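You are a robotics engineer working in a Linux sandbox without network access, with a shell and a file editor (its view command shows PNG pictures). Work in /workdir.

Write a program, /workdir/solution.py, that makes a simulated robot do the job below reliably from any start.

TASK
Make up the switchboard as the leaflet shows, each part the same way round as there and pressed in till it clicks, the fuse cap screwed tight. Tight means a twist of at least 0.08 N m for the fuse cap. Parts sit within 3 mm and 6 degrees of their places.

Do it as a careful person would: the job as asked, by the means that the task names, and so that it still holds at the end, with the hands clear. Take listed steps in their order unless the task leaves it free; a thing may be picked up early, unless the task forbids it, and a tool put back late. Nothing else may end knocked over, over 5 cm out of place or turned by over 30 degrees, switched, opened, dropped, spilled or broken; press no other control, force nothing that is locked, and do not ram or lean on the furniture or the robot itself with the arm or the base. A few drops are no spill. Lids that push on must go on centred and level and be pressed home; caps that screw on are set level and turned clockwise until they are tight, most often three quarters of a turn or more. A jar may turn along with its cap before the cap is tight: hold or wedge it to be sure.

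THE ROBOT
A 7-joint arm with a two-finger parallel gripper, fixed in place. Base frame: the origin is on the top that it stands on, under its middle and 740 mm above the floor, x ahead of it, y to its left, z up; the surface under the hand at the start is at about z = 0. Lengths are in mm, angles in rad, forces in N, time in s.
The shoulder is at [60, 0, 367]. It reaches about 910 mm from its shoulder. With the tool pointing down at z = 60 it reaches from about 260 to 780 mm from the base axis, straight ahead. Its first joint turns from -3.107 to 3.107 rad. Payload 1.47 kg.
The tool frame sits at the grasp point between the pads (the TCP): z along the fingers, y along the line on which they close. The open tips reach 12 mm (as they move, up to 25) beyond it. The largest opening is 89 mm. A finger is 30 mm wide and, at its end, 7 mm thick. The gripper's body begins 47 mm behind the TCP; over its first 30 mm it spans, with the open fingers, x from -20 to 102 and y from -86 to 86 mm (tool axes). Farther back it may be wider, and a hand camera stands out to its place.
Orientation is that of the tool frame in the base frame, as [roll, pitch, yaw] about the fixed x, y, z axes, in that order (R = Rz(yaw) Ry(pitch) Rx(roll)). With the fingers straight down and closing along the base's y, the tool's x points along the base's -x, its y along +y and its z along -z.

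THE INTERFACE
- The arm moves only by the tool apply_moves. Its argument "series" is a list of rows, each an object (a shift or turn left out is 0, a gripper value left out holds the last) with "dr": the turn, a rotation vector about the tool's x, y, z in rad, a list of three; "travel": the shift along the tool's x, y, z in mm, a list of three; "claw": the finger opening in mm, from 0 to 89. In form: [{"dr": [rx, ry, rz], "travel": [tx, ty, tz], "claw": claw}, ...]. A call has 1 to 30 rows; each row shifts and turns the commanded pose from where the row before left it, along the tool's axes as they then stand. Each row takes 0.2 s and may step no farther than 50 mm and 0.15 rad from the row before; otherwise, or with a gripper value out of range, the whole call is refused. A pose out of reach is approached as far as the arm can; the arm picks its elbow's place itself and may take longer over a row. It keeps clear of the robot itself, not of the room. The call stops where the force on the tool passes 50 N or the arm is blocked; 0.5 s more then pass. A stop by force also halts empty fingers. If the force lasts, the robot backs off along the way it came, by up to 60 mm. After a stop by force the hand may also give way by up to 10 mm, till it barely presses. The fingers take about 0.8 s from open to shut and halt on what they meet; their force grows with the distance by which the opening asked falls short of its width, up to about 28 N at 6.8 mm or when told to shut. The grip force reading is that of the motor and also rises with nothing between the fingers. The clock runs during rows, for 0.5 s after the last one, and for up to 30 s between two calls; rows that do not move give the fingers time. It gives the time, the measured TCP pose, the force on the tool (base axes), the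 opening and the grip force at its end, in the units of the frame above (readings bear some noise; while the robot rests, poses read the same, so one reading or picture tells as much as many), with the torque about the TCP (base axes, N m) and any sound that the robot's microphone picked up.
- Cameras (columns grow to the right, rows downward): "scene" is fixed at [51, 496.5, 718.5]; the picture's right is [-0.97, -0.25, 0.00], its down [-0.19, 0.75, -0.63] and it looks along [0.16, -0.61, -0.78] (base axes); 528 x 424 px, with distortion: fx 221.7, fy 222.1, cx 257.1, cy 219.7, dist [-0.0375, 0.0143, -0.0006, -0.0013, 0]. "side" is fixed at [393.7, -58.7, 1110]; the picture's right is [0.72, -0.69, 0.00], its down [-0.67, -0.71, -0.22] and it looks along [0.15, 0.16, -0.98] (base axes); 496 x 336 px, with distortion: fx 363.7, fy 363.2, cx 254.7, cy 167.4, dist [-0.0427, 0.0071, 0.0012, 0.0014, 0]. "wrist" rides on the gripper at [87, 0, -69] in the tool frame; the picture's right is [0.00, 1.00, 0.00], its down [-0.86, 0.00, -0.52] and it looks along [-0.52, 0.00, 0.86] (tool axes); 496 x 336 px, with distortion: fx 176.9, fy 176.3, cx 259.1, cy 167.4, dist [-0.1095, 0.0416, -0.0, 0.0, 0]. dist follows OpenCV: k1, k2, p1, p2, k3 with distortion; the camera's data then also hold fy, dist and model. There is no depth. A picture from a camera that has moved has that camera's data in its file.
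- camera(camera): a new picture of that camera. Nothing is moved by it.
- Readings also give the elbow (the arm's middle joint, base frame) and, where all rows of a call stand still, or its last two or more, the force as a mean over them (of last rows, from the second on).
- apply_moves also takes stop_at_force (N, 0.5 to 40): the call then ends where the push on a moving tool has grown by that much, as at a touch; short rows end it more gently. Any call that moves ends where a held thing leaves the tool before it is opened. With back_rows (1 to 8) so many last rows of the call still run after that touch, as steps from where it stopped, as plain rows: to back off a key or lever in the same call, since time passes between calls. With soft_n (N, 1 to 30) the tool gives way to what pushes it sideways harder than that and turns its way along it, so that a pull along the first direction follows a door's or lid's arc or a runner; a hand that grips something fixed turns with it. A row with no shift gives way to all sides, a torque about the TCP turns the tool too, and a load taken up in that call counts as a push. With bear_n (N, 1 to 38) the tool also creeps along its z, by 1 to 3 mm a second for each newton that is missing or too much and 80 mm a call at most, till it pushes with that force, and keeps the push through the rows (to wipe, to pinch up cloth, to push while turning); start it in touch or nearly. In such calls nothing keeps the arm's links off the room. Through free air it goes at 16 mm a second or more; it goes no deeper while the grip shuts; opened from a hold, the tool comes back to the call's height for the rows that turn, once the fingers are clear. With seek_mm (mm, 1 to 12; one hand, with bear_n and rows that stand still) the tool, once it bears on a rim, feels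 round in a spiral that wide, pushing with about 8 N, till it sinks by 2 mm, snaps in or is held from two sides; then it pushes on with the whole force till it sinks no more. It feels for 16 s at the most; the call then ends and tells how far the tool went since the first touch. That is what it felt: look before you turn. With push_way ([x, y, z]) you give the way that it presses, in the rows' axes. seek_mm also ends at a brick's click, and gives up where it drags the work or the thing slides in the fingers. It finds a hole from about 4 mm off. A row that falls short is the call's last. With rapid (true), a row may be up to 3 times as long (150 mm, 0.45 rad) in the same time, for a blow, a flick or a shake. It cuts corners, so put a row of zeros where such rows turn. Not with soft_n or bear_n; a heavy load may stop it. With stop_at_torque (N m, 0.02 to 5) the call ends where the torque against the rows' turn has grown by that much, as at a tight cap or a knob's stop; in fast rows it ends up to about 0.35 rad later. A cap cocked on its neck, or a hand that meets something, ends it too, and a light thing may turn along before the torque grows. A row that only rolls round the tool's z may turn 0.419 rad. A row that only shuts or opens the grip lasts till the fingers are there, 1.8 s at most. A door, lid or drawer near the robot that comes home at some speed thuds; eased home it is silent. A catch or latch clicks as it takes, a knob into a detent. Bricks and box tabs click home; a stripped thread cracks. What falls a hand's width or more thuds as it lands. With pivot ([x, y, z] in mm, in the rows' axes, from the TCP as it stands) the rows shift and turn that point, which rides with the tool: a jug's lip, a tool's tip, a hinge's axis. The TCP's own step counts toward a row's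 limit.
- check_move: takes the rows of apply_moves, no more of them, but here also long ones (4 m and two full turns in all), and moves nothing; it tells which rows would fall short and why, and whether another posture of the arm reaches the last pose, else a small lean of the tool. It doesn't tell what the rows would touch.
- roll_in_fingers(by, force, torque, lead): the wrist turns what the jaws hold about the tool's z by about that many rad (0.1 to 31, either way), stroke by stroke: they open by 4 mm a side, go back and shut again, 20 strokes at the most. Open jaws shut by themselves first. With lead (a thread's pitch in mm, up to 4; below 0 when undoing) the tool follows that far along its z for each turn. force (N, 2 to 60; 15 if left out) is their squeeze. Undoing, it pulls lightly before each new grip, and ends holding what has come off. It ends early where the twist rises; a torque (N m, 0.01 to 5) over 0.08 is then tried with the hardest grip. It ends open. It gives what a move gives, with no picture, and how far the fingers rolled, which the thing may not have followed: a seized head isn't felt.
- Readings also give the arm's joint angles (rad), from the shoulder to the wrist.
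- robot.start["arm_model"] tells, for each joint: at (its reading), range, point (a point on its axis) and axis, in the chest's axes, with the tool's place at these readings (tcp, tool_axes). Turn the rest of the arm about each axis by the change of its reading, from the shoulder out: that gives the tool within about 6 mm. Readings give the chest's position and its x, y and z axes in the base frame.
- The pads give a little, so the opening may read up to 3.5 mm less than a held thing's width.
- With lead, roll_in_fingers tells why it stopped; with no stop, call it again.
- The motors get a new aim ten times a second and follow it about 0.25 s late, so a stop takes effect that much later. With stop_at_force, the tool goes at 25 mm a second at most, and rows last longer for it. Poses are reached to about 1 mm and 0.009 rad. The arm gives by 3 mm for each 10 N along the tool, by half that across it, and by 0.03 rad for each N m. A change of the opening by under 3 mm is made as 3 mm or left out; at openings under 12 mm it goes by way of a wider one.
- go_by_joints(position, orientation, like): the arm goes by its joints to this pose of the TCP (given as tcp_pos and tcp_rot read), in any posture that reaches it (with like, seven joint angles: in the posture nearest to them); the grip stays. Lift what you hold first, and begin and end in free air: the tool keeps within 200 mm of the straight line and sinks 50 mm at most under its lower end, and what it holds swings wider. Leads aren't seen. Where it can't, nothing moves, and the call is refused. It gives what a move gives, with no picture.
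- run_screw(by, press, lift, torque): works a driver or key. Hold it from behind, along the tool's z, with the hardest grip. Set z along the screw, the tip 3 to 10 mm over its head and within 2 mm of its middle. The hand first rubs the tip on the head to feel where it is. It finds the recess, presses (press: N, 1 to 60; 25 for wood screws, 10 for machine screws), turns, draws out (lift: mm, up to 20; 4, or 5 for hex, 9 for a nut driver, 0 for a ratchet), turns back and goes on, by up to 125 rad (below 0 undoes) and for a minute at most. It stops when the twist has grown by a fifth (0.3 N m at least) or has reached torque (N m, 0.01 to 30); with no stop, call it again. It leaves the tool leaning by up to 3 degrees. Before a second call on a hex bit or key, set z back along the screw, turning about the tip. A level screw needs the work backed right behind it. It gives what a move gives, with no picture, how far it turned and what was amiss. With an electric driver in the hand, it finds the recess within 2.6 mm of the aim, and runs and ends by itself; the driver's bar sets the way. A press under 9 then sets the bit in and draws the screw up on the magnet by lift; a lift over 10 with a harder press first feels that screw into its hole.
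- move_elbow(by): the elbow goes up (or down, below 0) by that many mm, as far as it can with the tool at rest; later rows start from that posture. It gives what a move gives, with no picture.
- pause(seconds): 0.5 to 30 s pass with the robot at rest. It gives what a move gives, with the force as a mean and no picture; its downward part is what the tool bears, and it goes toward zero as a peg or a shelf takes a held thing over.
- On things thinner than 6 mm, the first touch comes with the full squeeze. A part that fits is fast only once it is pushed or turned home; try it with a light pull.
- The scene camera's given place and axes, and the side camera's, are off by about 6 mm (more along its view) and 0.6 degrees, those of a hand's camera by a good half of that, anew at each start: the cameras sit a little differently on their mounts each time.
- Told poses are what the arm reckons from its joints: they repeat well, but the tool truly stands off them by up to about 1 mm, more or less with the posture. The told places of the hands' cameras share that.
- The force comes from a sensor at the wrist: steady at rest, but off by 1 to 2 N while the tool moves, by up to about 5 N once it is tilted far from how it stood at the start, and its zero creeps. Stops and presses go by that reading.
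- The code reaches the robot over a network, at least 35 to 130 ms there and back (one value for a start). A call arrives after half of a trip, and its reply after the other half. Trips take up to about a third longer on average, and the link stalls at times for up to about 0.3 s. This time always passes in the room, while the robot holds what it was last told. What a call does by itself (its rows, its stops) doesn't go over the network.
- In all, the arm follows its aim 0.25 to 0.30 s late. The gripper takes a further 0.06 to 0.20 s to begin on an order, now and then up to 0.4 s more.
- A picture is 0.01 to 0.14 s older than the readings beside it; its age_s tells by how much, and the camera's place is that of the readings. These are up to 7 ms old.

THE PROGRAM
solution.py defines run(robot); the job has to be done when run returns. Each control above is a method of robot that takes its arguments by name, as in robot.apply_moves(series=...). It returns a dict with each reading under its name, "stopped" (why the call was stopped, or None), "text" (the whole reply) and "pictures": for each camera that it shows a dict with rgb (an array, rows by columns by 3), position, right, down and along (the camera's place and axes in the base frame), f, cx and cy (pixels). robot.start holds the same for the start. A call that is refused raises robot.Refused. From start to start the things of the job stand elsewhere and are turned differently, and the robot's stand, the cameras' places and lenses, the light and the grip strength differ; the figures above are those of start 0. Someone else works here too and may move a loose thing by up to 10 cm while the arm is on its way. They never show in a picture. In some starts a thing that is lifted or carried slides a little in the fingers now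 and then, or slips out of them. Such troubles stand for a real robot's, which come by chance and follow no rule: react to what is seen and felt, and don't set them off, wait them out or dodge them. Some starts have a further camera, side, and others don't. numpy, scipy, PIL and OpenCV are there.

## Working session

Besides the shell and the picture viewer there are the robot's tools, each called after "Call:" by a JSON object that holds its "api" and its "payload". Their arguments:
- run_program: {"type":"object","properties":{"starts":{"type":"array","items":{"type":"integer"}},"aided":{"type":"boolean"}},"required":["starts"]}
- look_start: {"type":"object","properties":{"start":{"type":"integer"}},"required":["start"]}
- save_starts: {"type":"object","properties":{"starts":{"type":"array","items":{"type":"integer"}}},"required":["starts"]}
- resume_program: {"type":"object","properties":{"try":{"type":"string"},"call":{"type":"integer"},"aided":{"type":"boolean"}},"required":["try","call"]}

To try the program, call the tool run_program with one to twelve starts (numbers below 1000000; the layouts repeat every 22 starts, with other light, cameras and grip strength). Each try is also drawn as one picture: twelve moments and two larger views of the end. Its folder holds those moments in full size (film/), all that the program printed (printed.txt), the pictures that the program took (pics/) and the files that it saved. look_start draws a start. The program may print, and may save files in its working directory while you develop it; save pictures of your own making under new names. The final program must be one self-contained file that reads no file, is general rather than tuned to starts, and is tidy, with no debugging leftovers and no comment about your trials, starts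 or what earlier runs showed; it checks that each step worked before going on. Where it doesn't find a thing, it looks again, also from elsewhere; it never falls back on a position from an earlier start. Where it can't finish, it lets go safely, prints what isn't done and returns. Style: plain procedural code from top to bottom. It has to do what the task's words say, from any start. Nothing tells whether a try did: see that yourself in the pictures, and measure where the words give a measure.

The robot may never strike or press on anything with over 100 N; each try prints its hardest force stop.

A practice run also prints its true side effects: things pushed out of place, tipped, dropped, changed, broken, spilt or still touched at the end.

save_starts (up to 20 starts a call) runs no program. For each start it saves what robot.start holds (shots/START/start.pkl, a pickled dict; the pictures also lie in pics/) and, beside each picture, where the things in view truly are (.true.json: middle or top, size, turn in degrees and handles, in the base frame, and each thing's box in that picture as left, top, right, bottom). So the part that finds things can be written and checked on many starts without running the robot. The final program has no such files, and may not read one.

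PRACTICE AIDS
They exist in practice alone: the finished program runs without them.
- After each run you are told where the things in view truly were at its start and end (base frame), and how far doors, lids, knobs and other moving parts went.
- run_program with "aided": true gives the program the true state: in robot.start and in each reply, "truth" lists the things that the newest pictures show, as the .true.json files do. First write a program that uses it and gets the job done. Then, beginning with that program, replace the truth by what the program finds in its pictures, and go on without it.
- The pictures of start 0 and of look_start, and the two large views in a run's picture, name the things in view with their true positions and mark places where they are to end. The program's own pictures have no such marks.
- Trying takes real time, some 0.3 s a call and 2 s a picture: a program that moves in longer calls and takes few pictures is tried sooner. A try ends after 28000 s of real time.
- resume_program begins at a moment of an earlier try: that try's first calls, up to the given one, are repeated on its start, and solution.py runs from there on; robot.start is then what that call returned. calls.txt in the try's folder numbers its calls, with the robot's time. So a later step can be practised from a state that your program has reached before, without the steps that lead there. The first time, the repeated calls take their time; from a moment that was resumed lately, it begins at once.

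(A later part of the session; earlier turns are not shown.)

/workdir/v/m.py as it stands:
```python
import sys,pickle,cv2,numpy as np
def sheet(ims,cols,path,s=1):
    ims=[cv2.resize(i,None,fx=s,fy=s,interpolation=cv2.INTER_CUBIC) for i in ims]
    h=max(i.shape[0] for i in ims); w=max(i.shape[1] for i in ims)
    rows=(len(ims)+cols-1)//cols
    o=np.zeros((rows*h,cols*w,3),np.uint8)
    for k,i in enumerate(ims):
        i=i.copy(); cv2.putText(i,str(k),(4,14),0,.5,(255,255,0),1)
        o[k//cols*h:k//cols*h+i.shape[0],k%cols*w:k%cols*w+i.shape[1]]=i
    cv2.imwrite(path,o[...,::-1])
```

View /workdir/v/a.png

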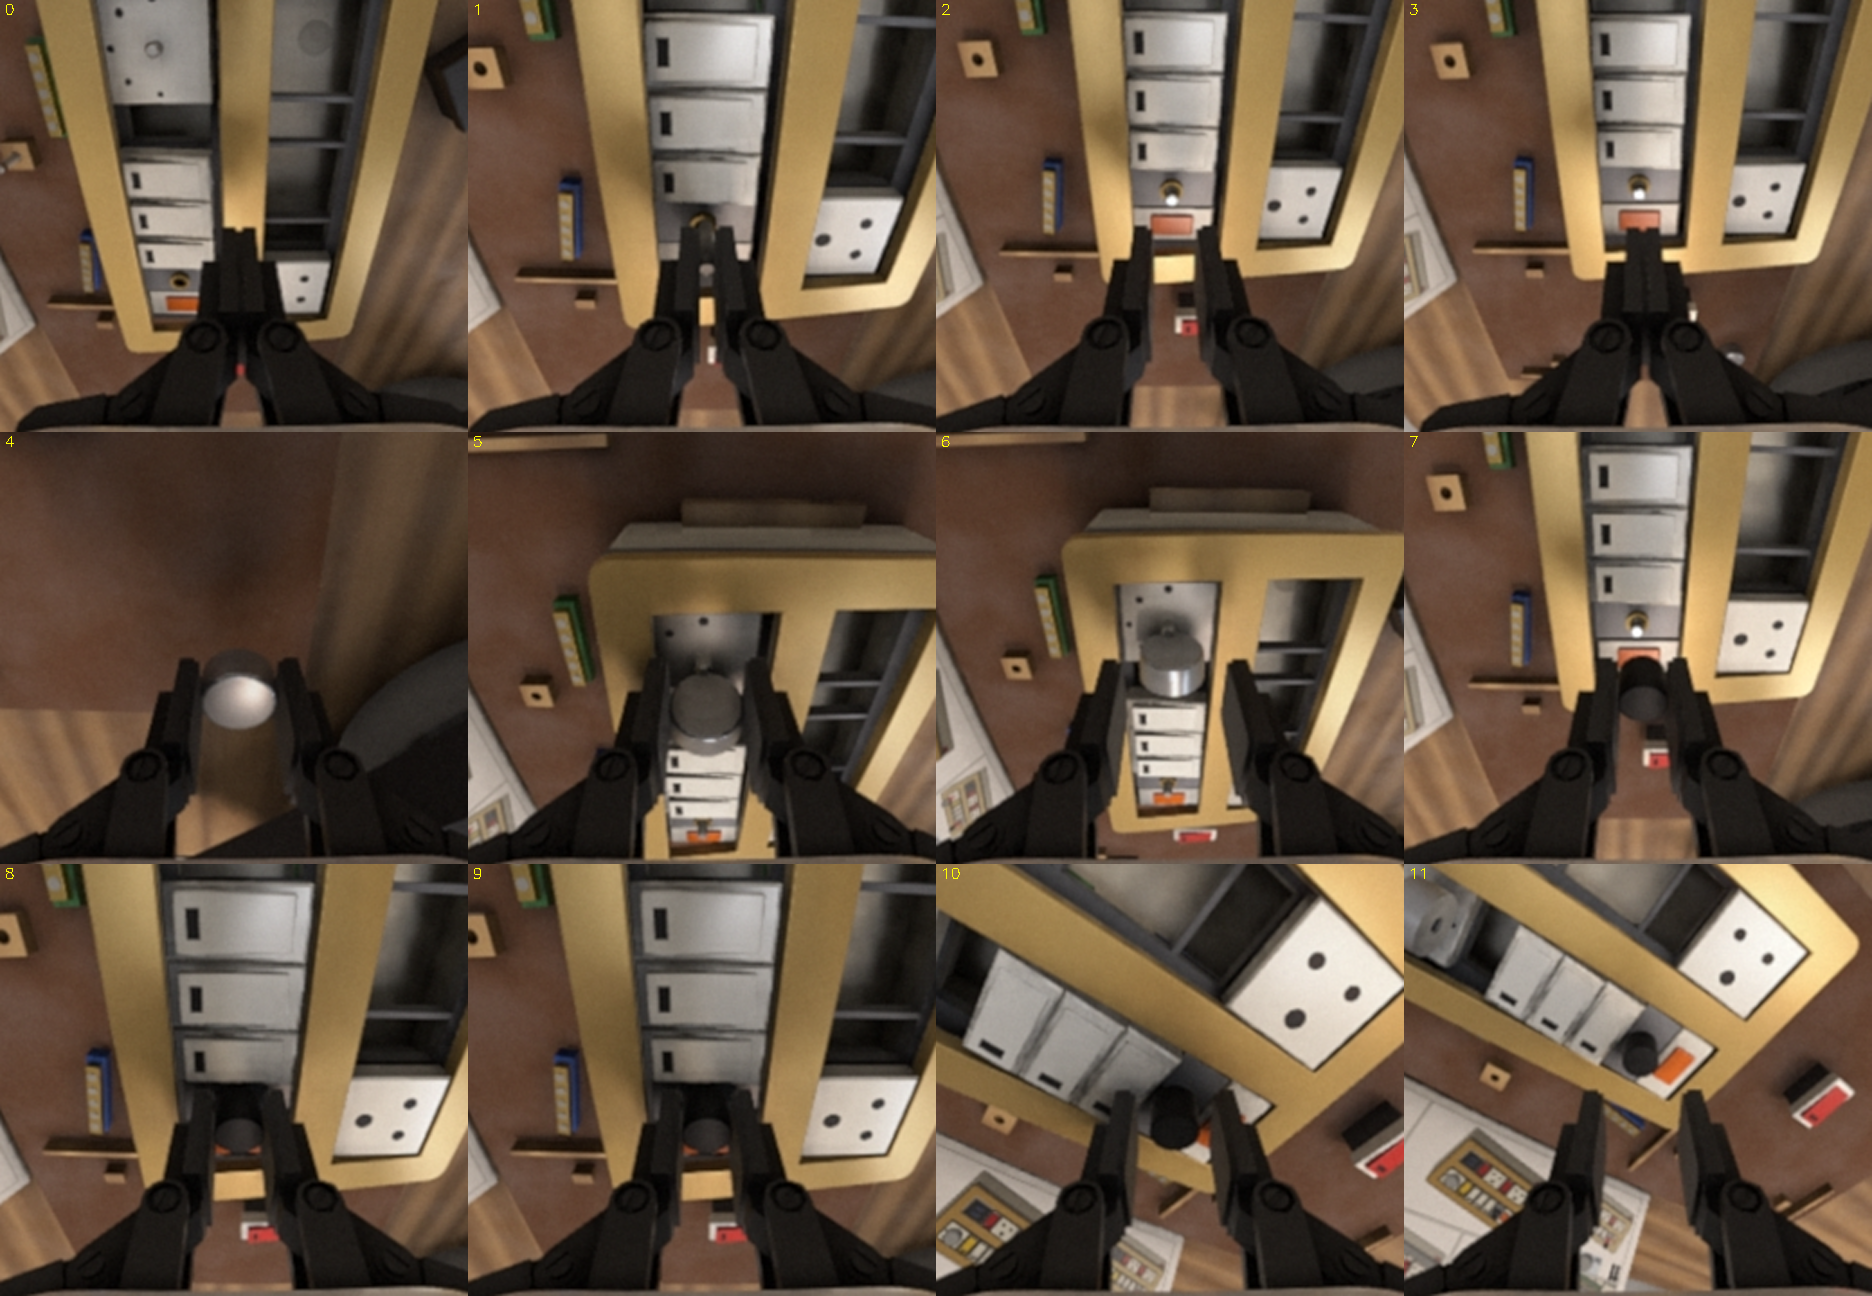

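```bash
cd /workdir && for r in 008 009 010 011 012; do echo "=== $r"; sed -n '/^def run/,$p' runs/${r}_start14/solution.py; cut -c1-220 runs/${r}_start14/printed.txt | grep -v '^at \|^grip \|^lifted ' | head -70; done
```

```text
=== 008
def run(robot):
    S['r']=robot.start; init_arm(robot.start)
    jump(robot,[400,0,330],down(0))
    rng=np.random.default_rng(0)
    for k in range(4):
        p=kp(*rng.uniform(-80,80,2),120); R=kd(0)
        for j in range(5):
            mv(robot,p,R); print(*err(p,R),end=' | ')
        print()
    print('dither')
    for k in range(4):
        p=kp(*rng.uniform(-80,80,2),120); R=kd(0)
        jump(robot,p,R); print(*err(p,R),end=' | ')
        for j in range(2):
            rows=[];last=np.zeros(6)
            for a in [3,-2.5,2,-1.6,1.3,-1,.8,-.6,.4,-.2,0]:
                v=a*np.array([1,1,1,.008,.008,.008]); d=v-last; last=v
                rows+=[{'travel':list(d[:3]),'dr':list(d[3:])},{}]
            act(robot,rows); print(*err(p,R),end=' | ')
        print()
    for w in (89,70,60,46,35,27,20,12,6,0):
        mv(robot,kp(220,-50,60),kd(0),claw=w); act(robot,[{}]*4)
        act(robot,[{'travel':[0,0,18]}])
        act(robot,[{'travel':[0,0,2]}]*15,stop_at_force=4); say(w)
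        act(robot,[{'travel':[0,0,-1]},{},{},{}]); say('  ')
jump 0.0 [ 0.   -0.45 -0.    2.46  0.    1.13  0.  ] [0.0, -0.445, 0.0, 2.461, 0.0, 1.124, 0.002] [ 0.1 -0.  -0.1] 3.6 None
[-0.3  0.1 -0.4] [ 2. 10.  0.] | [-0.4  0.1 -0.2] [ 1. -4.  1.] | [0.7 0.1 1. ] [ 1. -4.  1.] | [-0.5 -0.  -0.5] [-5.  3.  1.] | [-0.2  0.2 -0.3] [ 1. -4.  1.] | 
[ 0.6 -0.   0.1] [ 0. -7.  0.] | [0.  0.2 0.8] [ 0.  8. -7.] | [-0.6  0.4 -0.5] [ 3. -3.  0.] | [ 0.4 -0.2 -0.6] [-5.  3.  1.] | [ 0.2 -0.2  0.9] [ 1. -4.  0.] | 
[-0.1  0.6 -1.9] [4. 6. 0.] | [-0.6 -1.2  0.8] [-3. -3. -1.] | [ 0.1  1.1 -0.3] [-3. -3. -1.] | [ 0.3 -0.4  0.8] [ 4.  3. -1.] | [ 0.3 -0.5 -0.4] [ 4.  3. -1.] | 
[-1.   0.4 -0.3] [-4. -3.  0.] | [ 1.1  0.2 -0.2] [-2. -2.  0.] | [-0.7  0.2 -0.4] [ 4.  3. -1.] | [ 0.2 -0.5  0.7] [-2. -3.  0.] | [ 0.2 -0.6 -0.4] [-2. -3.  0.] | 
dither
jump 0.0 [-0.16  0.43  0.    2.13 -0.    0.58  0.62] [-0.145, 0.431, -0.016, 2.135, 0.005, 0.574, 0.621] [-0.4  0.1 -0.4] 25.1 None
[-0.4  0.1 -0.4] [-3. -1.  0.] | [-0.5  0.   0.1] [-0. -5. -4.] | [-0.1 -0.2  0.1] [ 3. -3.  1.] | 
jump 0.0 [-0.48  0.36  0.    2.25 -0.    0.53  0.31] [-0.459, 0.361, -0.017, 2.246, 0.017, 0.531, 0.293] [0.2 0.7 0.3] 37.4 None
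[0.2 0.7 0.3] [ 1. -4.  1.] | [0.3 0.5 0.2] [ 1. -4.  1.] | [-0.2  1.   0.2] [ 0.  3. -4.] | 
jump 0.0 [-0.47  0.38  0.    2.22 -0.    0.54  0.31] [-0.487, 0.384, 0.014, 2.211, -0.012, 0.55, 0.325] [ 0.1 -0.1  0. ] 49.3 None
[ 0.1 -0.1  0. ] [ 0.  3. -4.] | [ 0.6  0.  -0.1] [3. 0. 3.] | [ 0.2 -0.3 -0.2] [ 0. -0. -2.] | 
jump 0.0 [-0.41  0.35  0.    2.26 -0.    0.53  0.37] [-0.426, 0.353, 0.014, 2.26, -0.012, 0.529, 0.384] [-0.1  0.3  0.4] 60.6 None
[-0.1  0.3  0.4] [-3. -0. -2.] | [ 0.4 -0.2 -0.3] [-3.  3.  3.] | [-0.6  0.3 -0.1] [-5. -0. -2.] | 
89 t76 [226.5 -45.6  57. ] F [-0.6  0.3  2.7] T [-0.03, 0.03, 0.0] open 89.3 1.0 stopped in row 3: the force on the tool changed by as much as was asked; the commanded pose now lies on the row's line, as far along as the
   t78 [225.7 -46.   57. ] F [ 0.8 -0.2  2.4] T [-0.01, -0.01, 0.0] open 89.3 0.6 None ['mean force: [0.09, -0.39, 2.07]', "joints allow a turn about the tool's z of: [3.142, -3.665]"]
70 t84 [220.7 -47.5  34.3] F [-0.2  0.2  3.5] T [0.03, 0.01, 0.02] open 73.7 1.0 stopped in row 8: the force on the tool changed by as much as was asked; the commanded pose now lies on the row's line, as far along as the
   t86 [220.3 -48.2  35.7] F [0.3 1.  3.7] T [-0.02, -0.02, 0.0] open 73.7 1.2 None ['mean force: [1.06, 0.28, 3.69]', "joints allow a turn about the tool's z of: [3.142, -3.84]"]
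60 t92 [220.4 -49.2  36.9] F [-0.5 -0.1  3.8] T [0.03, -0.03, 0.0] open 63.6 0.8 stopped in row 6: the force on the tool changed by as much as was asked; the commanded pose now lies on the row's line, as far along as the
   t93 [220.6 -49.9  38.4] F [-0.1  1.3  3.5] T [-0.04, 0.0, 0.01] open 63.6 1.1 None ['mean force: [0.99, 0.96, 3.43]', "joints allow a turn about the tool's z of: [3.142, -3.84]"]
46 t99 [221.7 -51.9  38.4] F [ 0.5 -0.2  3.3] T [0.03, 0.05, 0.0] open 49.2 1.7 stopped in row 7: the force on the tool changed by as much as was asked; the commanded pose now lies on the row's line, as far along as the 
   t100 [221.  -52.6  40. ] F [ 1.2 -0.1  3.9] T [0.02, 0.07, 0.01] open 49.7 0.3 None ['mean force: [0.65, -0.87, 3.76]', "joints allow a turn about the tool's z of: [3.142, -3.84]"]
35 t106 [222.4 -50.7  45.5] F [-0.8 -0.4  4. ] T [0.0, 0.05, 0.01] open 37.7 0.2 stopped in row 4: the force on the tool changed by as much as was asked; the commanded pose now lies on the row's line, as far along as the
   t108 [222.4 -51.1  46.4] F [-0.2 -0.2  3.9] T [-0.02, 0.08, 0.01] open 37.7 0.3 None ['mean force: [-0.42, 0.06, 3.85]', "joints allow a turn about the tool's z of: [3.142, -3.84]"]
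27 t113 [222.9 -48.3  45.4] F [0.2 0.2 0.5] T [0.0, 0.1, 0.01] open 31.7 3.8 stopped in row 4: the force on the tool changed by as much as was asked; the commanded pose now lies on the row's line, as far along as the too
   t114 [223.4 -49.1  48.7] F [-0.5 -0.4  3.6] T [-0.04, 0.08, 0.01] open 30.0 0.1 None ['mean force: [-0.6, 0.13, 3.47]', "joints allow a turn about the tool's z of: [3.142, -3.84]"]
20 t119 [222.8 -48.4  48.8] F [-0.6  0.6  1.7] T [-0.03, 0.08, 0.01] open 29.5 18.1 stopped in row 3: the force on the tool changed by as much as was asked; the commanded pose now lies on the row's line, as far along as 
   t121 [222.7 -48.4  48.9] F [-0.   0.8  0.1] T [-0.08, 0.09, 0.0] open 29.5 18.1 None ['mean force: [0.65, 0.47, 0.41]', "joints allow a turn about the tool's z of: [3.142, -3.84]"]
12 t125 [222.3 -49.5  48. ] F [0.3 1.1 1.2] T [-0.06, 0.12, 0.01] open 30.0 18.9 stopped in row 3: the force on the tool changed by as much as was asked; the commanded pose now lies on the row's line, as far along as the
   t127 [220.2 -50.5  48.1] F [0.6 0.8 0.9] T [-0.02, 0.11, 0.01] open 30.0 18.8 None ['mean force: [0.81, 0.16, 1.04]', "joints allow a turn about the tool's z of: [3.142, -3.84]"]
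6 t131 [221.2 -49.3  47.8] F [0.1 0.6 1. ] T [-0.02, 0.05, 0.01] open 30.5 18.6 stopped in row 3: the force on the tool changed by as much as was asked; the commanded pose now lies on the row's line, as far along as the 
   t133 [220.2 -49.3  48. ] F [-0.   0.4  0.2] T [-0.04, 0.04, 0.01] open 30.5 19.5 None ['mean force: [0.54, 0.3, 0.47]', "joints allow a turn about the tool's z of: [3.142, -3.84]"]
0 t137 [220.5 -49.7  47.4] F [-0.   0.8  1.3] T [-0.05, 0.05, 0.01] open 30.5 19.3 stopped in row 3: the force on the tool changed by as much as was asked; the commanded pose now lies on the row's line, as far along as t
   t139 [219.6 -50.8  47.5] F [0.1 0.7 0.2] T [-0.04, 0.08, 0.01] open 30.5 19.6 None ['mean force: [0.69, 0.42, 0.19]', "joints allow a turn about the tool's z of: [3.142, -3.84]"]
=== 009
def run(robot):
    S['r']=robot.start; init_arm(robot.start)
    jump(robot,[400,0,330],down(0))
    jump(robot,kp(-50,-200,120),kd(np.pi/2))
    for w in (89,70,60,46,35,27,20,12,6,0):
        mv(robot,kp(-50,-200,50),kd(np.pi/2),claw=w); act(robot,[{}]*4)
        act(robot,[{'travel':[0,0,22]}])
        act(robot,[{'travel':[0,0,1]}]*25,stop_at_force=3); say(w)
        act(robot,[{'travel':[0,0,2]},{},{},{}]); say('  ')
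    mv(robot,kp(-50,-200,100),kd(np.pi/2))
jump 0.0 [ 0.   -0.45 -0.    2.46  0.    1.13  0.  ] [0.0, -0.445, 0.0, 2.461, 0.0, 1.124, 0.002] [ 0.1 -0.  -0.1] 3.6 None
jump 0.0 [-0.72  0.07  0.    2.69  0.    0.38 -1.51] [-0.616, 0.068, -0.105, 2.695, 0.021, 0.377, -1.522] [-0.4 -0.1 -0.1] 6.2 None
89 t14 [ -49.8 -199.7   12.4] F [-0.4  0.2  0.5] T [-0.04, 0.01, 0.01] open 88.8 0.1 stopped in row 19: the force on the tool changed by as much  []
   t16 [ -49.5 -199.6   12.2] F [-0.2  0.1  4.7] T [0.0, 0.02, 0.0] open 88.8 0.1  ['mean force: [-0.12, 0.28, 4.69]']
70 t22 [ -50.2 -199.8   18.8] F [-0.2 -0.2  0.5] T [-0.02, -0.06, 0.0] open 70.1 0.1 stopped in row 10: the force on the tool changed by as much  []
   t24 [ -50.  -199.8   18.7] F [-1.1 -0.2  5.1] T [0.04, 0.02, 0.0] open 70.3 2.0  ['mean force: [-0.97, 0.52, 5.21]']
60 t30 [ -50.7 -200.    20.9] F [-0.1  0.1  0.5] T [-0.04, 0.02, 0.01] open 60.5 0.3 stopped in row 8: the force on the tool changed by as much a []
   t31 [ -50.4 -200.    20.8] F [-1.3  0.1  5. ] T [-0.02, 0.05, 0.01] open 60.7 1.3  ['mean force: [-0.64, 1.0, 4.96]']
46 t37 [ -50.2 -200.2   23.4] F [-0.1  0.4 -0.3] T [-0.05, 0.03, 0.0] open 46.3 0.1 stopped in row 5: the force on the tool changed by as much a []
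   t38 [ -50.1 -200.2   23.3] F [-1.5  0.2  5.2] T [0.0, 0.06, 0.02] open 46.8 0.3  ['mean force: [-0.75, 1.34, 5.21]']
35 t43 [ -49.8 -200.2   24.6] F [-0.3  0.3  0.1] T [-0.06, 0.01, 0.0] open 35.3 0.0 stopped in row 4: the force on the tool changed by as much a []
   t45 [ -49.5 -200.2   24.5] F [-1.6  0.6  5.3] T [-0.07, 0.08, 0.0] open 35.5 0.4  ['mean force: [-0.92, 1.29, 5.42]']
27 t50 [ -50.5 -199.7   25.1] F [-0.2  0.5 -0.1] T [-0.07, 0.06, 0.01] open 25.7 0.1 stopped in row 3: the force on the tool changed by as much a []
   t52 [ -50.2 -199.8   25. ] F [-1.5  0.5  5.4] T [-0.04, 0.1, 0.01] open 25.7 0.2  ['mean force: [-0.74, 1.34, 5.15]']
20 t57 [ -50.2 -199.9   25.2] F [-0.1  0.2  0.1] T [-0.03, 0.0, 0.01] open 20.4 0.0 stopped in row 3: the force on the tool changed by as much a []
   t58 [ -50.  -200.    25.3] F [-1.4 -0.   5.1] T [0.02, 0.05, 0.02] open 20.4 1.1  ['mean force: [-0.69, 0.96, 5.29]']
12 t63 [ -50.5 -200.2   25.2] F [-0.   0.6 -0.4] T [-0.07, 0.06, 0.01] open 12.5 0.1 stopped in row 3: the force on the tool changed by as much a []
   t65 [ -50.3 -200.2   25.2] F [-1.5  0.4  5.3] T [-0.02, 0.08, 0.01] open 12.0 0.1  ['mean force: [-0.78, 1.36, 5.33]']
6 t70 [ -50.7 -200.2   24.9] F [0.5 0.5 0.1] T [-0.02, 0.08, 0.01] open 6.5 0.1 stopped in row 3: the force on the tool changed by as much a []
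   t72 [ -50.5 -200.1   24.9] F [-2.2  0.4  6.2] T [0.03, 0.16, 0.01] open 6.7 1.1  ['mean force: [-1.41, 1.72, 6.27]']
0 t76 [ -49.7 -200.1   24.5] F [-0.   0.1 -0.2] T [-0.02, 0.0, 0.0] open 0.0 12.3 stopped in row 4: the force on the tool changed by as much a []
   t78 [ -49.7 -200.1   24.5] F [-1.5  0.1  5.7] T [0.03, 0.07, 0.0] open 0.0 12.7  ['mean force: [-1.02, 1.26, 5.59]']
=== 010
def run(robot):
    S['r']=robot.start; init_arm(robot.start); P=np.pi/2
    jump(robot,[400,0,330],down(0))
    g=pick(robot,43,115,18,0,12,30)
    lower(robot,50,0,18+tip(12)+12,0,g)
    for f in(5,10,20,30): press(robot,f)
    up(robot,30); shot(robot); tr('bar')
    g=pick(robot,-98.7,122.3,18,np.radians(-11),12,30)
    lower(robot,-50,1,18+tip(12)+12,0,g)
    press(robot,5)
    act(robot,[{}]*3,bear_n=25,seek_mm=3); say('seek')
    up(robot,30); shot(robot); tr('bar')
    g=pick(robot,-255,127-34,22,P,50,62)
    shot(robot); tr('grid')
    lower(robot,0,-34,22+tip(50)+42,P,g,dist=20)
    for f in(5,10): press(robot,f)
    up(robot,62); shot(robot); tr('grid')
    mv(robot,kp(0,0,100),kd(0),claw=0)
    act(robot,[{'travel':[0,0,1]}]*20,stop_at_force=4); say('touch')
    for f in(10,20,30): press(robot,f)
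    act(robot,[{'travel':[0,0,-30],'claw':0}]*2); mv(robot,kp(0,0,150),kd(P),claw=60); shot(robot); tr('grid')
    for (x,tx,dx,dy) in [(-271,-82.25,0,0),(165,-58.75,1,0),(-324,-35.25,0,1.5),(-165,-11.75,2,2)]:
        g=pick(robot,x,5,35,0,45,60)
        shot(robot)
        lower(robot,tx+dx,34+dy,35+tip(45)+55,0,g,dist=30)
        press(robot,5)
        act(robot,[{}]*3,bear_n=25,seek_mm=4); say('seek')
        up(robot,60); shot(robot); tr('l')
jump 0.0 [ 0.   -0.45 -0.    2.46  0.    1.13  0.  ] [0.0, -0.445, 0.0, 2.461, 0.0, 1.124, 0.002] [ 0.1 -0.  -0.1] 3.6 None
over t17 [49.  -0.1 54.5] F [ 0.6  0.3 -0.3] T [0.02, 0.08, 0.01] open 0.0 22.5  []
touch t20 [49.2 -0.3 41.7] F [-0.2 -0.4  2.1] T [-0.01, 0.03, 0.01] open 0.0 22.4  []
bear 5 t23 [49.5 -0.3 40.3] F [-1.8 -0.8  5. ] T [-0.03, 0.06, 0.05] open 0.0 22.0  ['mean force: [-1.62, 0.37, 4.62]']
bear 10 t26 [49.5 -0.3 40.3] F [-2.  -1.6  8.6] T [0.03, 0.14, 0.06] open 0.0 22.4  ['mean force: [-2.86, 0.26, 9.46]']
bear 20 t29 [50.1  0.1 40.3] F [-6.9 -4.  19.8] T [0.06, 0.23, 0.08] open 0.0 22.0  ['mean force: [-7.29, 1.9, 19.59]']
bear 30 t31 [50.2  0.2 40.3] F [-10.7  -5.7  29. ] T [0.09, 0.37, 0.07] open 0.0 21.0  ['mean force: [-11.88, 3.52, 29.33]']
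open t34 [50.2  0.4 41.8] F [-0.4  0.3  3.2] T [-0.08, 0.0, 0.01] open 30.7 0.1  ['mean force: [0.09, 0.08, 2.53]']
   truth neutral bar [-99.2 122.1  21. ] 170.0 0 [12.0, 30.0]
   truth earth bar [ 68.3 173.7  21. ] 2.0 0 [12.0, 30.0]
over t48 [-50.6   0.8  55.7] F [-0.   0.4 -0.9] T [-0.05, 0.04, 0.01] open 12.0 28.1  []
touch t51 [-49.9   0.4  47.8] F [-0.2  0.4  0.3] T [-0.06, 0.06, 0.01] open 12.0 27.9 stopped in row 10: the force on the tool changed by as much  []
bear 5 t54 [-50.    0.4  47.7] F [-0.4 -0.4  4.4] T [-0.1, 0.16, -0.01] open 12.0 27.5  ['mean force: [-0.81, 0.0, 4.55]']
seek t62 [-50.4  -1.5  46.6] F [-0.4  0.1  0.7] T [0.04, 0.15, 0.0] open 12.0 28.2 stopped in row 3: it sank and bears again, or is held from t ['mean force: [-0.49, -0.13, 7.6]', 'the tool went since the first touch: [-
open t63 [-50.3  -1.5  46.6] F [ 0.1 -0.1 -0.3] T [0.02, 0.0, 0.01] open 30.0 0.1  ['mean force: [0.16, -0.03, -0.22]']
   truth neutral bar [-50.5  -0.2  25. ] 180.0 0 [16.0, 34.0]
   truth earth bar [ 68.3 173.7  21. ] 2.0 0 [12.0, 30.0]
   truth grey grid [-254.8  126.4  111. ] 0.0 0 [104.0, 118.0]
over t81 [ -0.5 -33.5  86. ] F [-0.1  0.5 -0.9] T [-0.09, 0.06, 0.01] open 49.9 27.5  []
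touch t84 [  0.  -33.4  79.1] F [-0.2  0.4  0.3] T [-0.04, 0.07, -0.01] open 49.9 27.4 stopped in row 11: the force on the tool changed by as much  []
bear 5 t87 [  0.3 -33.4  79.1] F [-1.3 -0.6  4.3] T [0.0, 0.09, 0.03] open 49.9 27.2  ['mean force: [-1.26, 0.61, 3.99]']
bear 10 t90 [  1.2 -33.3  79. ] F [-1.4  0.3  8.2] T [0.03, 0.17, 0.02] open 49.9 27.4  ['mean force: [-2.1, 0.97, 8.7]']
open t92 [  1.  -33.4  79.1] F [ 0.3  0.3 -0.2] T [-0.01, 0.05, 0.01] open 62.4 0.1  ['mean force: [0.42, 0.09, -0.14]']
   truth grey grid [ 1.2  0.5 60. ] 0.0 0 [53.0, 66.0]
touch t99 [ 0.6  0.2 90.8] F [-0.1  0.1  0.3] T [-0.03, 0.05, 0.01] open 0.0 22.9 stopped in row 12: the force on the tool changed by as much  []
bear 10 t102 [ 0.7  0.3 90.5] F [-2.3 -0.1  8.3] T [-0.04, 0.06, -0.01] open 0.0 22.6  ['mean force: [-3.55, 1.22, 9.57]']
bear 20 t105 [ 0.8  0.6 90.3] F [-6.9 -2.3 19.9] T [-0.01, 0.2, -0.07] open 0.0 22.5  ['mean force: [-6.84, 2.83, 19.46]']
bear 30 t107 [ 0.8  0.4 89.2] F [-12.9  -6.4  31.7] T [-0.02, 0.33, -0.02] open 0.0 22.1  ['mean force: [-12.76, 4.33, 29.67]', 'heard: snap']
   truth grey grid [ 0.5  1.2 59. ] 0.0 0 [52.0, 65.0]
over t127 [-81.7  34.  112.4] F [-0.1  0.8 -0.6] T [-0.12, 0.08, 0.01] open 44.9 27.7  []
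touch t130 [-81.9  34.7 104.1] F [ 0.2  0.9 -0.3] T [0.0, 0.14, 0.03] open 44.9 27.8 stopped in row 12: the force on the tool changed by as much  []
bear 5 t133 [-81.7  34.6 103.2] F [-1.4  1.   4.7] T [0.03, 0.16, 0.01] open 44.9 27.8  ['mean force: [-0.68, 1.36, 4.39]']
< truncated lines 155-175 >
... fuse holder [-58.9  33.7  68. ] 1.0 1 [50.0, 87.0]
   truth light switch [-165.     5.5   30. ] 0.0 0 [12.0, 48.0]
   truth light switch [-324.1    4.7   30. ] 0.0 0 [12.0, 48.0]
   truth light switch [218.2   5.5  30. ] 0.0 0 [12.0, 48.0]
   truth bell push [271.3   4.7  30. ] 0.0 0 [12.0, 48.0]
   truth fan regulator [-247.   -72.3   32. ] 0.0 0 [12.0, 52.0]
   truth socket module [-170.  -73.   28.] 0.0 0 [12.0, 44.0]
   truth socket module [ 216.8 -111.9   28. ] 59.0 0 [12.0, 44.0]
   truth charger module [  52.1 -148.    16. ] 217.0 0 [0.0, 32.0]
over t195 [-30.4  36.4 116.5] F [ 5.  -2.1 18.7] T [0.0, 0.14, 0.04] open 44.9 28.3  ['heard: snap']
touch t197 [-30.2  36.6 115.5] F [-0.3  0.3 -0.7] T [-0.05, 0.02, 0.01] open 44.9 27.7 stopped in row 5: the force on the tool changed by as much a []
bear 5 t200 [-30.   36.9 115.3] F [-0.3 -0.8  3.4] T [-0.03, 0.07, 0.03] open 44.9 27.4  ['mean force: [-1.77, 0.33, 4.53]']
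seek t209 [-15.8  33.5  89.5] F [-0.7 -0.4  0.8] T [-0.09, 0.07, -0.02] open 44.9 27.8 stopped in row 3: it sank and bears again, or is held from t ['mean force: [0.33, -1.73, 12.65]', 'the tool went since the first touc
open t212 [-14.6  33.7  89.6] F [ 0.1  0.5 -0.4] T [-0.06, 0.06, 0.0] open 60.0 0.1  ['mean force: [0.2, 0.14, -0.42]']
   truth neutral bar [-49.7   0.5  25. ] 180.0 0 [16.0, 34.0]
   truth indicator lamp [-82.3  34.4  60. ] 0.0 0 [43.0, 77.0]
   truth fuse holder [-59.6  34.4  61. ] 0.0 1 [43.0, 80.0]
   truth light switch [-165.     5.5   30. ] 0.0 0 [12.0, 48.0]
=== 011
def run(robot):
    S['r']=robot.start; init_arm(robot.start); P=np.pi/2
    jump(robot,[400,0,330],down(0))
    g=pick(robot,-98.7,122.3,21,np.radians(-11),12,30)
    lower(robot,-50,0,21+tip(12)+12,0,g)
    act(robot,[{'claw':25},{},{},{'travel':[0,0,-30]}]); thumb(robot,-50,0,34,0)
    g=pick(robot,-255,127-34,22,P,50,62)
    lower(robot,0,-34,22+tip(50)+42,P,g,dist=20)
    up(robot,62); thumb(robot,0,0,66,0)
    g=pick(robot,-271,5,35,0,45,60)
    for dx,dy in [(0,0),(.6,0),(-.6,0),(1.2,0),(-1.2,0),(1.8,0),(-1.8,0),(0,.6),(0,-.6),(0,1.2),(0,-1.2),(0,1.8),(0,-1.8),(0,0)]:
        mv(robot,kp(-82.25+dx,34+dy,114),kd(0),n=2); a=KK.T@(pose(S['r'])[0]-OO)
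        act(robot,[{'travel':[0,0,1]}]*12,stop_at_force=4); say('probe %s'%(a[:2]-[-82.25,34]).round(1))
        if dx or dy or S.setdefault('n',0)==0: act(robot,[{'travel':[0,0,S['r']['tcp_pos'][2]-114]}])
        S['n']=1
    up(robot,55); shot(robot); tr('lamp'); thumb(robot,-82.25,34,85,P)
    g=pick(robot,165,5,35,0,45,60)
    lower(robot,-58.75,34,115,0,g,dist=14); press(robot,4)
    up(robot,55); shot(robot); tr('holder'); thumb(robot,-58.75,34,85,P)
    g=pick(robot,-247,-73,35,0,45,60)
    lower(robot,70.5,34,115,0,g,dist=14); press(robot,4)
    up(robot,55); shot(robot); tr('fan'); thumb(robot,70.5,34,80,P,w=20)
    g=pick(robot,-165,5,35,0,45,60)
    lower(robot,-11.75,34,115,0,g,dist=14); press(robot,4)
    up(robot,55); shot(robot); tr('light'); thumb(robot,-11.75,34,85,P)
    g=pick(robot,255,127,27,0,21.5,36); shot(robot); tr('plate')
    lower(robot,0,0,112,0,g,dist=20)
    up(robot,30); shot(robot); tr('plate'); thumb(robot,0,0,75,0); shot(robot); tr('plate')
    g=pick(robot,0,150,33,0,6,20); 
    lower(robot,-58.75,34,130,0,g,H=150,dist=30); press(robot,3)
    up(robot,20,H=150); shot(robot); tr('fuse')
jump 0.0 [ 0.   -0.45 -0.    2.46  0.    1.13  0.  ] [0.0, -0.445, 0.0, 2.461, 0.0, 1.124, 0.002] [ 0.1 -0.  -0.1] 3.6 None
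over [-50.8   0.4  58.2] F [-0.2  0.1 -0.5] o 7.9 
touch [-50.4   0.3  52.8] F [-0.1 -0.1  0.8] o 7.9 9: the force on the tool chang
thumb touch [-49.5  -0.6  59.7] F [0.1 0.1 0.3] o 0.0 13: the force on the tool chan
   35.1/3    35.0/5    35.2/7    35.1/12    35.0/15    34.9/17    33.8/18 SNAP
pressed [-49.   -0.3  58.3] F [-4.5 -3.9 18.2] o 0.0  heard: snap
over [  0.7 -34.3  86.9] F [ 0.2  0.4 -1.1] o 49.9 
touch [  0.3 -34.9  82.8] F [-0.4  0.5 -1.4] o 49.9 7: the force on the tool chang
open [  0.4 -34.8  82.9] F [-0.1  0.1 -0.4] o 62.4 
thumb touch [ 0.4  0.3 90.6] F [-0.4 -0.   0.1] o 0.0 15: the force on the tool chan
   66.0/2    66.0/5    66.0/6    66.0/11    65.9/13    65.9/16    65.8/18    65.8/20    65.7/22    65.0/25 SNAP
pressed [ 1.5  0.6 89.5] F [-8.6 -5.  25.1] o 0.0  heard: snap
probe [-0.4  0.6] [-82.4  34.4 104.1] F [ 0.2  0.4 -0.1] o 44.9 12: the force on the tool chan
probe [ 1.5 -0.6] [-81.1  33.4 110.1] F [-0.2  0.8 -0.2] o 44.9 6: the force on the tool chang
probe [0.3 0.4] [-82.3  33.9 104.2] F [ 0.2  0.4 -0.2] o 44.9 12: the force on the tool chan
probe [ 0.5 -0.4] [-81.6  34.  103.8] F [-0.2  0.5  0.2] o 44.9 12: the force on the tool chan
probe [-0.3 -0.7] [-82.6  33.4 109.6] F [ 0.3  0.4 -0.2] o 44.9 7: the force on the tool chang
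probe [2.3 0.1] [-80.4  33.9 110.6] F [ 0.2  0.5 -0.5] o 44.9 6: the force on the tool chang
probe [-1.4 -0.1] [-84.1  34.3 110.3] F [ 1.1  0.6 -0.1] o 44.9 7: the force on the tool chang
probe [-0.   1.4] [-82.1  35.1 110. ] F [ 0.1  0.8 -0.5] o 44.9 6: the force on the tool chang
probe [ 0.  -0.3] [-82.7  33.5 104. ] F [0.1 0.6 0.3] o 44.9 12: the force on the tool chan
probe [0.  1.2] [-82.1  35.2 110.6] F [0.1 0.4 0.3] o 44.9 5: the force on the tool chang
probe [-0.5 -1.9] [-82.6  32.9 103.8] F [-0.   0.7 -0.1] o 44.9 12: the force on the tool chan
probe [0.3 1.6] [-82.3  36.3 111. ] F [-0.1 -0.1  0. ] o 44.9 6: the force on the tool chang
probe [ 0.3 -1.7] [-82.6  32.3 110.3] F [-0.   0.3 -0.5] o 44.9 6: the force on the tool chang
probe [0.  0.2] [-82.1  34.1 104. ] F [-0.1  0.3  0.3] o 44.9 12: the force on the tool chan
open [-82.1  34.1 103.9] F [0.1 0.3 0.2] o 54.7 
   truth indicator lamp [-82.3  33.   75. ] 0.0 7 [55.0, 94.0]
thumb touch [-80.9  35.2 116.5] F [-0.1  0.6  0.5] o 0.0 9: the force on the tool chang
   92.1/2    91.8/4    91.0/5    90.8/5    88.1/3    86.5/3    85.2/3    85.0/4    84.4/6    83.9/8    83.4/10    83.3/11 
pressed [-81.1  35.2 107.8] F [-1.6 -0.1 11.1] o 0.0 
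over [-59.7  33.7 115.7] F [ 0.4  0.4 -0.7] o 44.9 
touch [-59.1  34.4 109.2] F [ 0.5 -0.1 -0.1] o 44.9 10: the force on the tool chan
bear 4 [-59.4  34.4 103.7] F [-0.5 -0.6  4.7] o 44.9 
open [-59.4  34.4 103.8] F [-0.1  0.1 -0.4] o 55.2 
   truth fuse holder [-58.9  35.2  76. ] 0.0 3 [56.0, 95.0]
thumb touch [-58.3  34.2 114.7] F [ 0.2  0.5 -0.4] o 0.0 9: the force on the tool chang
   89.4/-0    89.0/1    87.7/2    87.4/3    86.8/5    86.0/5    85.5/8    85.1/8    84.3/10    83.8/12    83.5/13    82.5/13 
pressed [-57.2  34.9 107. ] F [-2.9 -2.5 13.4] o 0.0 
over [ 71.   34.2 115.2] F [-0.1  0.4 -1.3] o 44.9 
touch [ 70.9  34.4 109.2] F [-0.5  0.1 -0.1] o 44.9 9: the force on the tool chang
bear 4 [ 71.   34.5 109. ] F [-2.5 -1.1  3.5] o 44.9 
open [ 70.7  34.3 108.8] F [-0.1  0.3 -0.4] o 54.7 
   truth fan regulator [70.5 34.4 64. ] 0.0 0 [44.0, 84.0]
thumb touch [ 70.7  33.7 101.7] F [ 0.1 -0.1 -0.2] o 19.9 17: the force on the tool chan
   76.4/2    76.3/4    76.3/6    76.2/10    76.2/12    76.1/13    76.0/15    75.1/16 SNAP
pressed [ 71.6  34.  100.3] F [-5.4 -3.8 16.1] o 20.9  heard: snap
over [-11.9  34.2 114.6] F [ 0.1 -0.4 -0.6] o 45.1 
touch [-11.3  34.4 110.4] F [-0.1 -0.  -0.2] o 45.1 8: the force on the tool chang heard: snap
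bear 4 [-11.2  34.5 110.4] F [ 0.4 -0.2  3.7] o 45.1 
open [-11.1  34.5 110.4] F [-0.4  0.3 -0.3] o 54.7 
   truth light switch [-5.2 35.2 74. ] 0.0 62 [55.0, 92.0]
   truth light switch [-324.1    4.7   30. ] 0.0 0 [12.0, 48.0]
   truth light switch [218.2   5.5  30. ] 0.0 0 [12.0, 48.0]
thumb touch [-11.8  33.9 110.1] F [-0.4  0.4  0.2] o 0.0 14: the force on the tool chan
   85.6/2    85.6/4    85.6/8    85.8/11    85.8/12    85.8/14    85.7/16    85.7/21    85.6/23    85.6/26    85.6/28    85.6/30 
pressed [ -9.6  34.  110.1] F [-10.2  -8.3  30.3] o 0.0 
   truth gold face plate [255.  127.1  28. ] 0.0 0 [24.0, 32.0]
over [ -0.2  -0.2 111.4] F [-0.4  0.3 -0.5] o 0.0 
touch [  0.4   0.2 106.2] F [-0.2  0.2 -0.1] o 0.0 10: the force on the tool chan
open [  0.5  -0.5 106.7] F [ 0.2 -2.1  1.1] o 30.5 
thumb touch [  1.1  -0.4 106.3] F [-0.5  0.1  0.1] o 0.0 8: the force on the tool chang
   81.7/2    81.6/4    81.5/6    81.3/8    81.3/12    81.0/14    81.4/15    81.3/16    80.9/17    80.8/19    80.4/19    80.2/21 
pressed [  8.9  -0.5 104.7] F [ 3.4 -4.2 20.9] o 0.0 
over [-59.1  33.6 130.2] F [-0.4 -0.2 -0.3] o 6.5 
touch [-58.9  33.5 128.9] F [-0.4 -0.  -0.1] o 6.5 3: the force on the tool chang
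bear 3 [-58.7  33.7 128.8] F [-1.3 -0.3  2.3] o 6.5 
open [-58.6  33.8 127.6] F [-0.6  0.2 -0.1] o 19.9 
   truth cartridge fuse [-55.4  52.8  82. ] -18.0 108 [74.0, 91.0]
   truth fuse holder [-58.2  35.9  65. ] 0.0 4 [45.0, 85.0]
=== 012
def run(robot):
    S['r']=robot.start; init_arm(robot.start); P=np.pi/2
    jump(robot,[400,0,330],down(0))
    # side views of the parts
    for (x,y,z,tx,ty,yaw) in [(271,-70,40,0,-0.6,-P),(165,-70,40,0,-0.6,-P),(303,-200,28,0,-0.6,-P),(43,170,50,0,-0.5,P),(-250,-150,40,0,-0.5,-P)]:
        R=kd(yaw)@rv2m([tx,ty,0]); jump(robot,kp(x,y,170),R); mv(robot,kp(x,y,z+15),R,claw=89); shot(robot); mv(robot,kp(x,y,170),R)
    jump(robot,[400,0,330],down(0))
    g=pick(robot,-255,127-34,22,P,50,62)
    lower(robot,0,-34,22+tip(50)+42,P,g,dist=20)
    up(robot,62); thumb(robot,0,0,66,0)
    for x,tx in [(-271,-82.25),(-165,-11.75),(218,35.25)]:
        g=pick(robot,x,5,36,0,45,60)
        for k in range(5):
            mv(robot,kp(tx,34,115),kd(0),n=2)
            act(robot,[{'travel':[0,0,1]}]*9,stop_at_force=4); say('probe')
            if S['r']['tcp_pos'][2]<109: break
        for k in range(24):
            r=act(robot,[{'travel':[0,0,1.2]},{},{}]); F=KK.T@r['mean force']
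            print(' %.1f/%.0f,%.0f,%.0f'%(r['tcp_pos'][2]-g[2]+12,*F),'SNAP' if 'heard' in r['text'] else '',end='')
            if 'heard' in r['text'] or r['force'][2]>30: break
        print(); up(robot,55); shot(robot); tr('l')
jump 0.0 [ 0.   -0.45 -0.    2.46  0.    1.13  0.  ] [0.0, -0.445, 0.0, 2.461, 0.0, 1.124, 0.002] [ 0.1 -0.  -0.1] 3.6 None
jump 0.0 [-0.73  0.92  0.    1.21  0.69  1.09  1.27] [-0.726, 0.918, -0.007, 1.213, 0.695, 1.087, 1.269] [0.6 0.8 0.7] 6.8 None
jump 0.0 [-0.7   0.57  0.    1.8   0.81  0.9   1.09] [-0.71, 0.572, 0.01, 1.801, 0.799, 0.89, 1.096] [ 0.1 -0.4 -0.3] 12.7 None
jump 0.0 [-0.94  1.15  0.    0.79  0.61  1.35  1.23] [-0.929, 1.15, -0.028, 0.791, 0.639, 1.356, 1.222] [-0.2 -0.4  0.1] 17.8 None
jump 0.0 [ 0.07  0.91  0.    1.14 -0.32  1.49 -0.62] [0.059, 0.915, 0.017, 1.131, -0.335, 1.496, -0.614] [-0.5 -0.7  0. ] 25.1 None
refused it found no way there; nothing moved [-1.09 -1.27  0.19  3.14  0.69  1.3   1.04] 113.93427750191226
jump 0.0 [ 0.   -0.45 -0.    2.46  0.    1.13  0.  ] [-0.003, -0.45, 0.002, 2.464, 0.0, 1.124, 0.0] [-0.4 -0.8  0.6] 37.5 None
over [ -0.  -34.2  86.3] F [-0.4 -0.1 -1.1] o 49.9 
touch [  0.8 -33.6  79.6] F [-0.7 -0.1  0.7] o 49.9 11: the force on the tool chan
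open [  0.3 -34.3  78.8] F [-0.1  0.1 -0.3] o 62.4 
thumb touch [ 0.3 -0.2 90.8] F [0.1 0.5 0.1] o 0.0 16: the force on the tool chan
   66.2/2    66.1/5    66.1/7    66.0/12    65.9/15    65.9/17    65.8/20    65.8/22    65.8/24    64.9/26 SNAP
pressed [ 0.5  0.3 89.4] F [-11.3  -5.4  26. ] o 0.0  heard: snap
probe [-82.6  33.9 107.1] F [-0.7  0.4 -0.3] o 44.9 
 58.4/-0,0,1  57.5/-1,0,3  57.0/-1,-0,4  55.3/-1,0,3  54.7/-1,2,3  52.8/-1,0,3  51.8/-1,0,3  51.1/-1,0,4  50.2/-2,-0,7  50.0/-3,0,7  49.6/-3,-0,10  49.1/-4,-0,12  48.6/-4,-1,14  48.4/-5,-1,15  45.1/-3,0,10  43.7/-3,0,9 S
open [-82.4  34.4  91.8] F [ 0.3  0.8 -0.3] o 54.7 
   truth neutral bar [-99.2 122.1  21. ] 170.0 0 [12.0, 30.0]
   truth indicator lamp [-81.6  35.2  61. ] 0.0 0 [44.0, 78.0]
   truth fuse holder [165.2   4.7  30. ] 0.0 0 [12.0, 48.0]
   truth light switch [-165.     5.5   30. ] 0.0 0 [12.0, 48.0]
   truth light switch [-324.1    4.7   30. ] 0.0 0 [12.0, 48.0]
   truth light switch [218.2   5.5  30. ] 0.0 0 [12.0, 48.0]
   truth bell push [271.3   4.7  30. ] 0.0 0 [12.0, 48.0]
   truth fan regulator [-247.   -72.3   32. ] 0.0 0 [12.0, 52.0]
   truth socket module [-170.  -73.   28.] 0.0 0 [12.0, 44.0]
   truth socket module [ 216.8 -111.9   28. ] 59.0 0 [12.0, 44.0]
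   truth charger module [  52.1 -148.    16. ] 217.0 0 [0.0, 32.0]
probe [-11.6  33.7 110.7] F [-0.   0.4 -0.1] o 44.9 7: the force on the tool chang
probe [-10.9  33.8 110.7] F [0.7 0.6 0. ] o 44.9 7: the force on the tool chang
probe [-11.8  34.  110.5] F [ 0.1  0.6 -0.2] o 44.9 7: the force on the tool chang
probe [-11.3  33.5 110.6] F [-0.2  0.2 -0.2] o 44.9 7: the force on the tool chang
probe [-11.6  33.6 110.4] F [-0.4  0.1  0.5] o 44.9 7: the force on the tool chang
 62.7/1,-0,2  62.6/-0,-1,5  62.6/-1,-1,7  62.5/-2,-2,10  62.5/-2,-2,14  62.5/-2,-3,16  62.5/-3,-3,18  61.4/-2,-3,19  60.6/-1,-3,19  59.9/-0,-3,20  59.2/1,-3,19  58.6/2,-3,19  57.3/3,-3,19  56.5/4,-3,19  55.4/5,-3,19  53.
open [-2.5 34.9 91.3] F [-0.2 -0.1 -0.5] o 54.7 
   truth neutral bar [-99.2 122.1  21. ] 169.0 0 [12.0, 30.0]
   truth indicator lamp [-83.   35.2  61. ] 0.0 1 [43.0, 78.0]
   truth fuse holder [165.2   4.7  30. ] 0.0 0 [12.0, 48.0]
   truth light switch [-6.6 35.2 76. ] 0.0 85 [63.0, 89.0]
   truth light switch [-324.1    4.7   30. ] 0.0 0 [12.0, 48.0]
   truth light switch [218.2   5.5  30. ] 0.0 0 [12.0, 48.0]
   truth bell push [270.6   5.5  30. ] 0.0 0 [12.0, 48.0]
   truth fan regulator [-247.   -72.3   32. ] 0.0 0 [12.0, 52.0]
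   truth socket module [-170.  -73.   28.] 0.0 0 [12.0, 44.0]
   truth socket module [ 216.8 -111.9   28. ] 59.0 0 [12.0, 44.0]
   truth charger module [  52.1 -148.    16. ] 217.0 0 [0.0, 32.0]
probe [ 35.7  33.9 111.1] F [-0.3  0.3  0. ] o 44.9 6: the force on the tool chang
probe [ 35.5  34.1 111.2] F [-0.6  0.2  0. ] o 44.9 7: the force on the tool chang
probe [ 35.2  33.8 110. ] F [-0.4  0.1 -0.3] o 44.9 8: the force on the tool chang
probe [ 35.9  33.9 111. ] F [-0.1  0.6  0. ] o 44.9 7: the force on the tool chang
probe [ 35.3  33.3 110.4] F [-0.3  0.4 -0.1] o 44.9 8: the force on the tool chang
 63.5/-1,-0,2  63.4/-2,-0,5  63.3/-3,-1,7  63.2/-4,-1,9  63.2/-4,-2,11  63.1/-5,-2,14  55.0/-2,-1,5  53.7/-0,0,-1  52.6/0,1,-1  51.5/0,0,-1  50.4/0,1,-1  49.1/0,0,-1  48.2/0,0,-1  46.6/-0,0,-1  45.7/-0,0,-1  44.8/-0,0,-1
open [35.8 34.2 89.8] F [-0.1  0.2 -0.4] o 54.7 
   truth neutral bar [-99.2 122.1  21. ] 170.0 0 [12.0, 30.0]
   truth indicator lamp [-81.6  35.2  61. ] 0.0 1 [43.0, 78.0]
   truth fuse holder [165.2   4.7  30. ] 0.0 0 [12.0, 48.0]
   truth light switch [-5.2 35.2 76. ] 0.0 85 [63.0, 89.0]
   truth light switch [-324.1    4.7   30. ] 0.0 0 [12.0, 48.0]
   truth light switch [36.5 34.4 61. ] 0.0 0 [43.0, 79.0]
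   truth bell push [270.6   5.5  30. ] 0.0 0 [12.0, 48.0]
   truth fan regulator [-247.   -72.3   32. ] 0.0 0 [12.0, 52.0]
   truth socket module [-170.  -73.   28.] 0.0 0 [12.0, 44.0]
   truth socket module [ 216.8 -111.9   28. ] 59.0 0 [12.0, 44.0]
   truth charger module [  52.1 -148.    16. ] 217.0 0 [0.0, 32.0]
```

```bash
cd /workdir && ls v | head -80; python -c "
import sys; sys.path.insert(0,'v')
from m import *
ims=[]
for r in ('005','006','007'):
    P=pickle.load(open(f'runs/{r}_start14/pics.pkl','rb')); print(r,len(P),type(P[0]))
    for p in P: ims.append((p[0] if isinstance(p,tuple) else p)['rgb'])
print(len(ims))
sheet(ims,8,'v/a.png',.48)
"
```

```text
a.png
b.png
c.png
l.png
l0.png
l1.png
l2.png
l3.png
l4.png
l5.png
m.py
005 8 <class 'tuple'>
006 23 <class 'tuple'>
007 24 <class 'tuple'>
55
```

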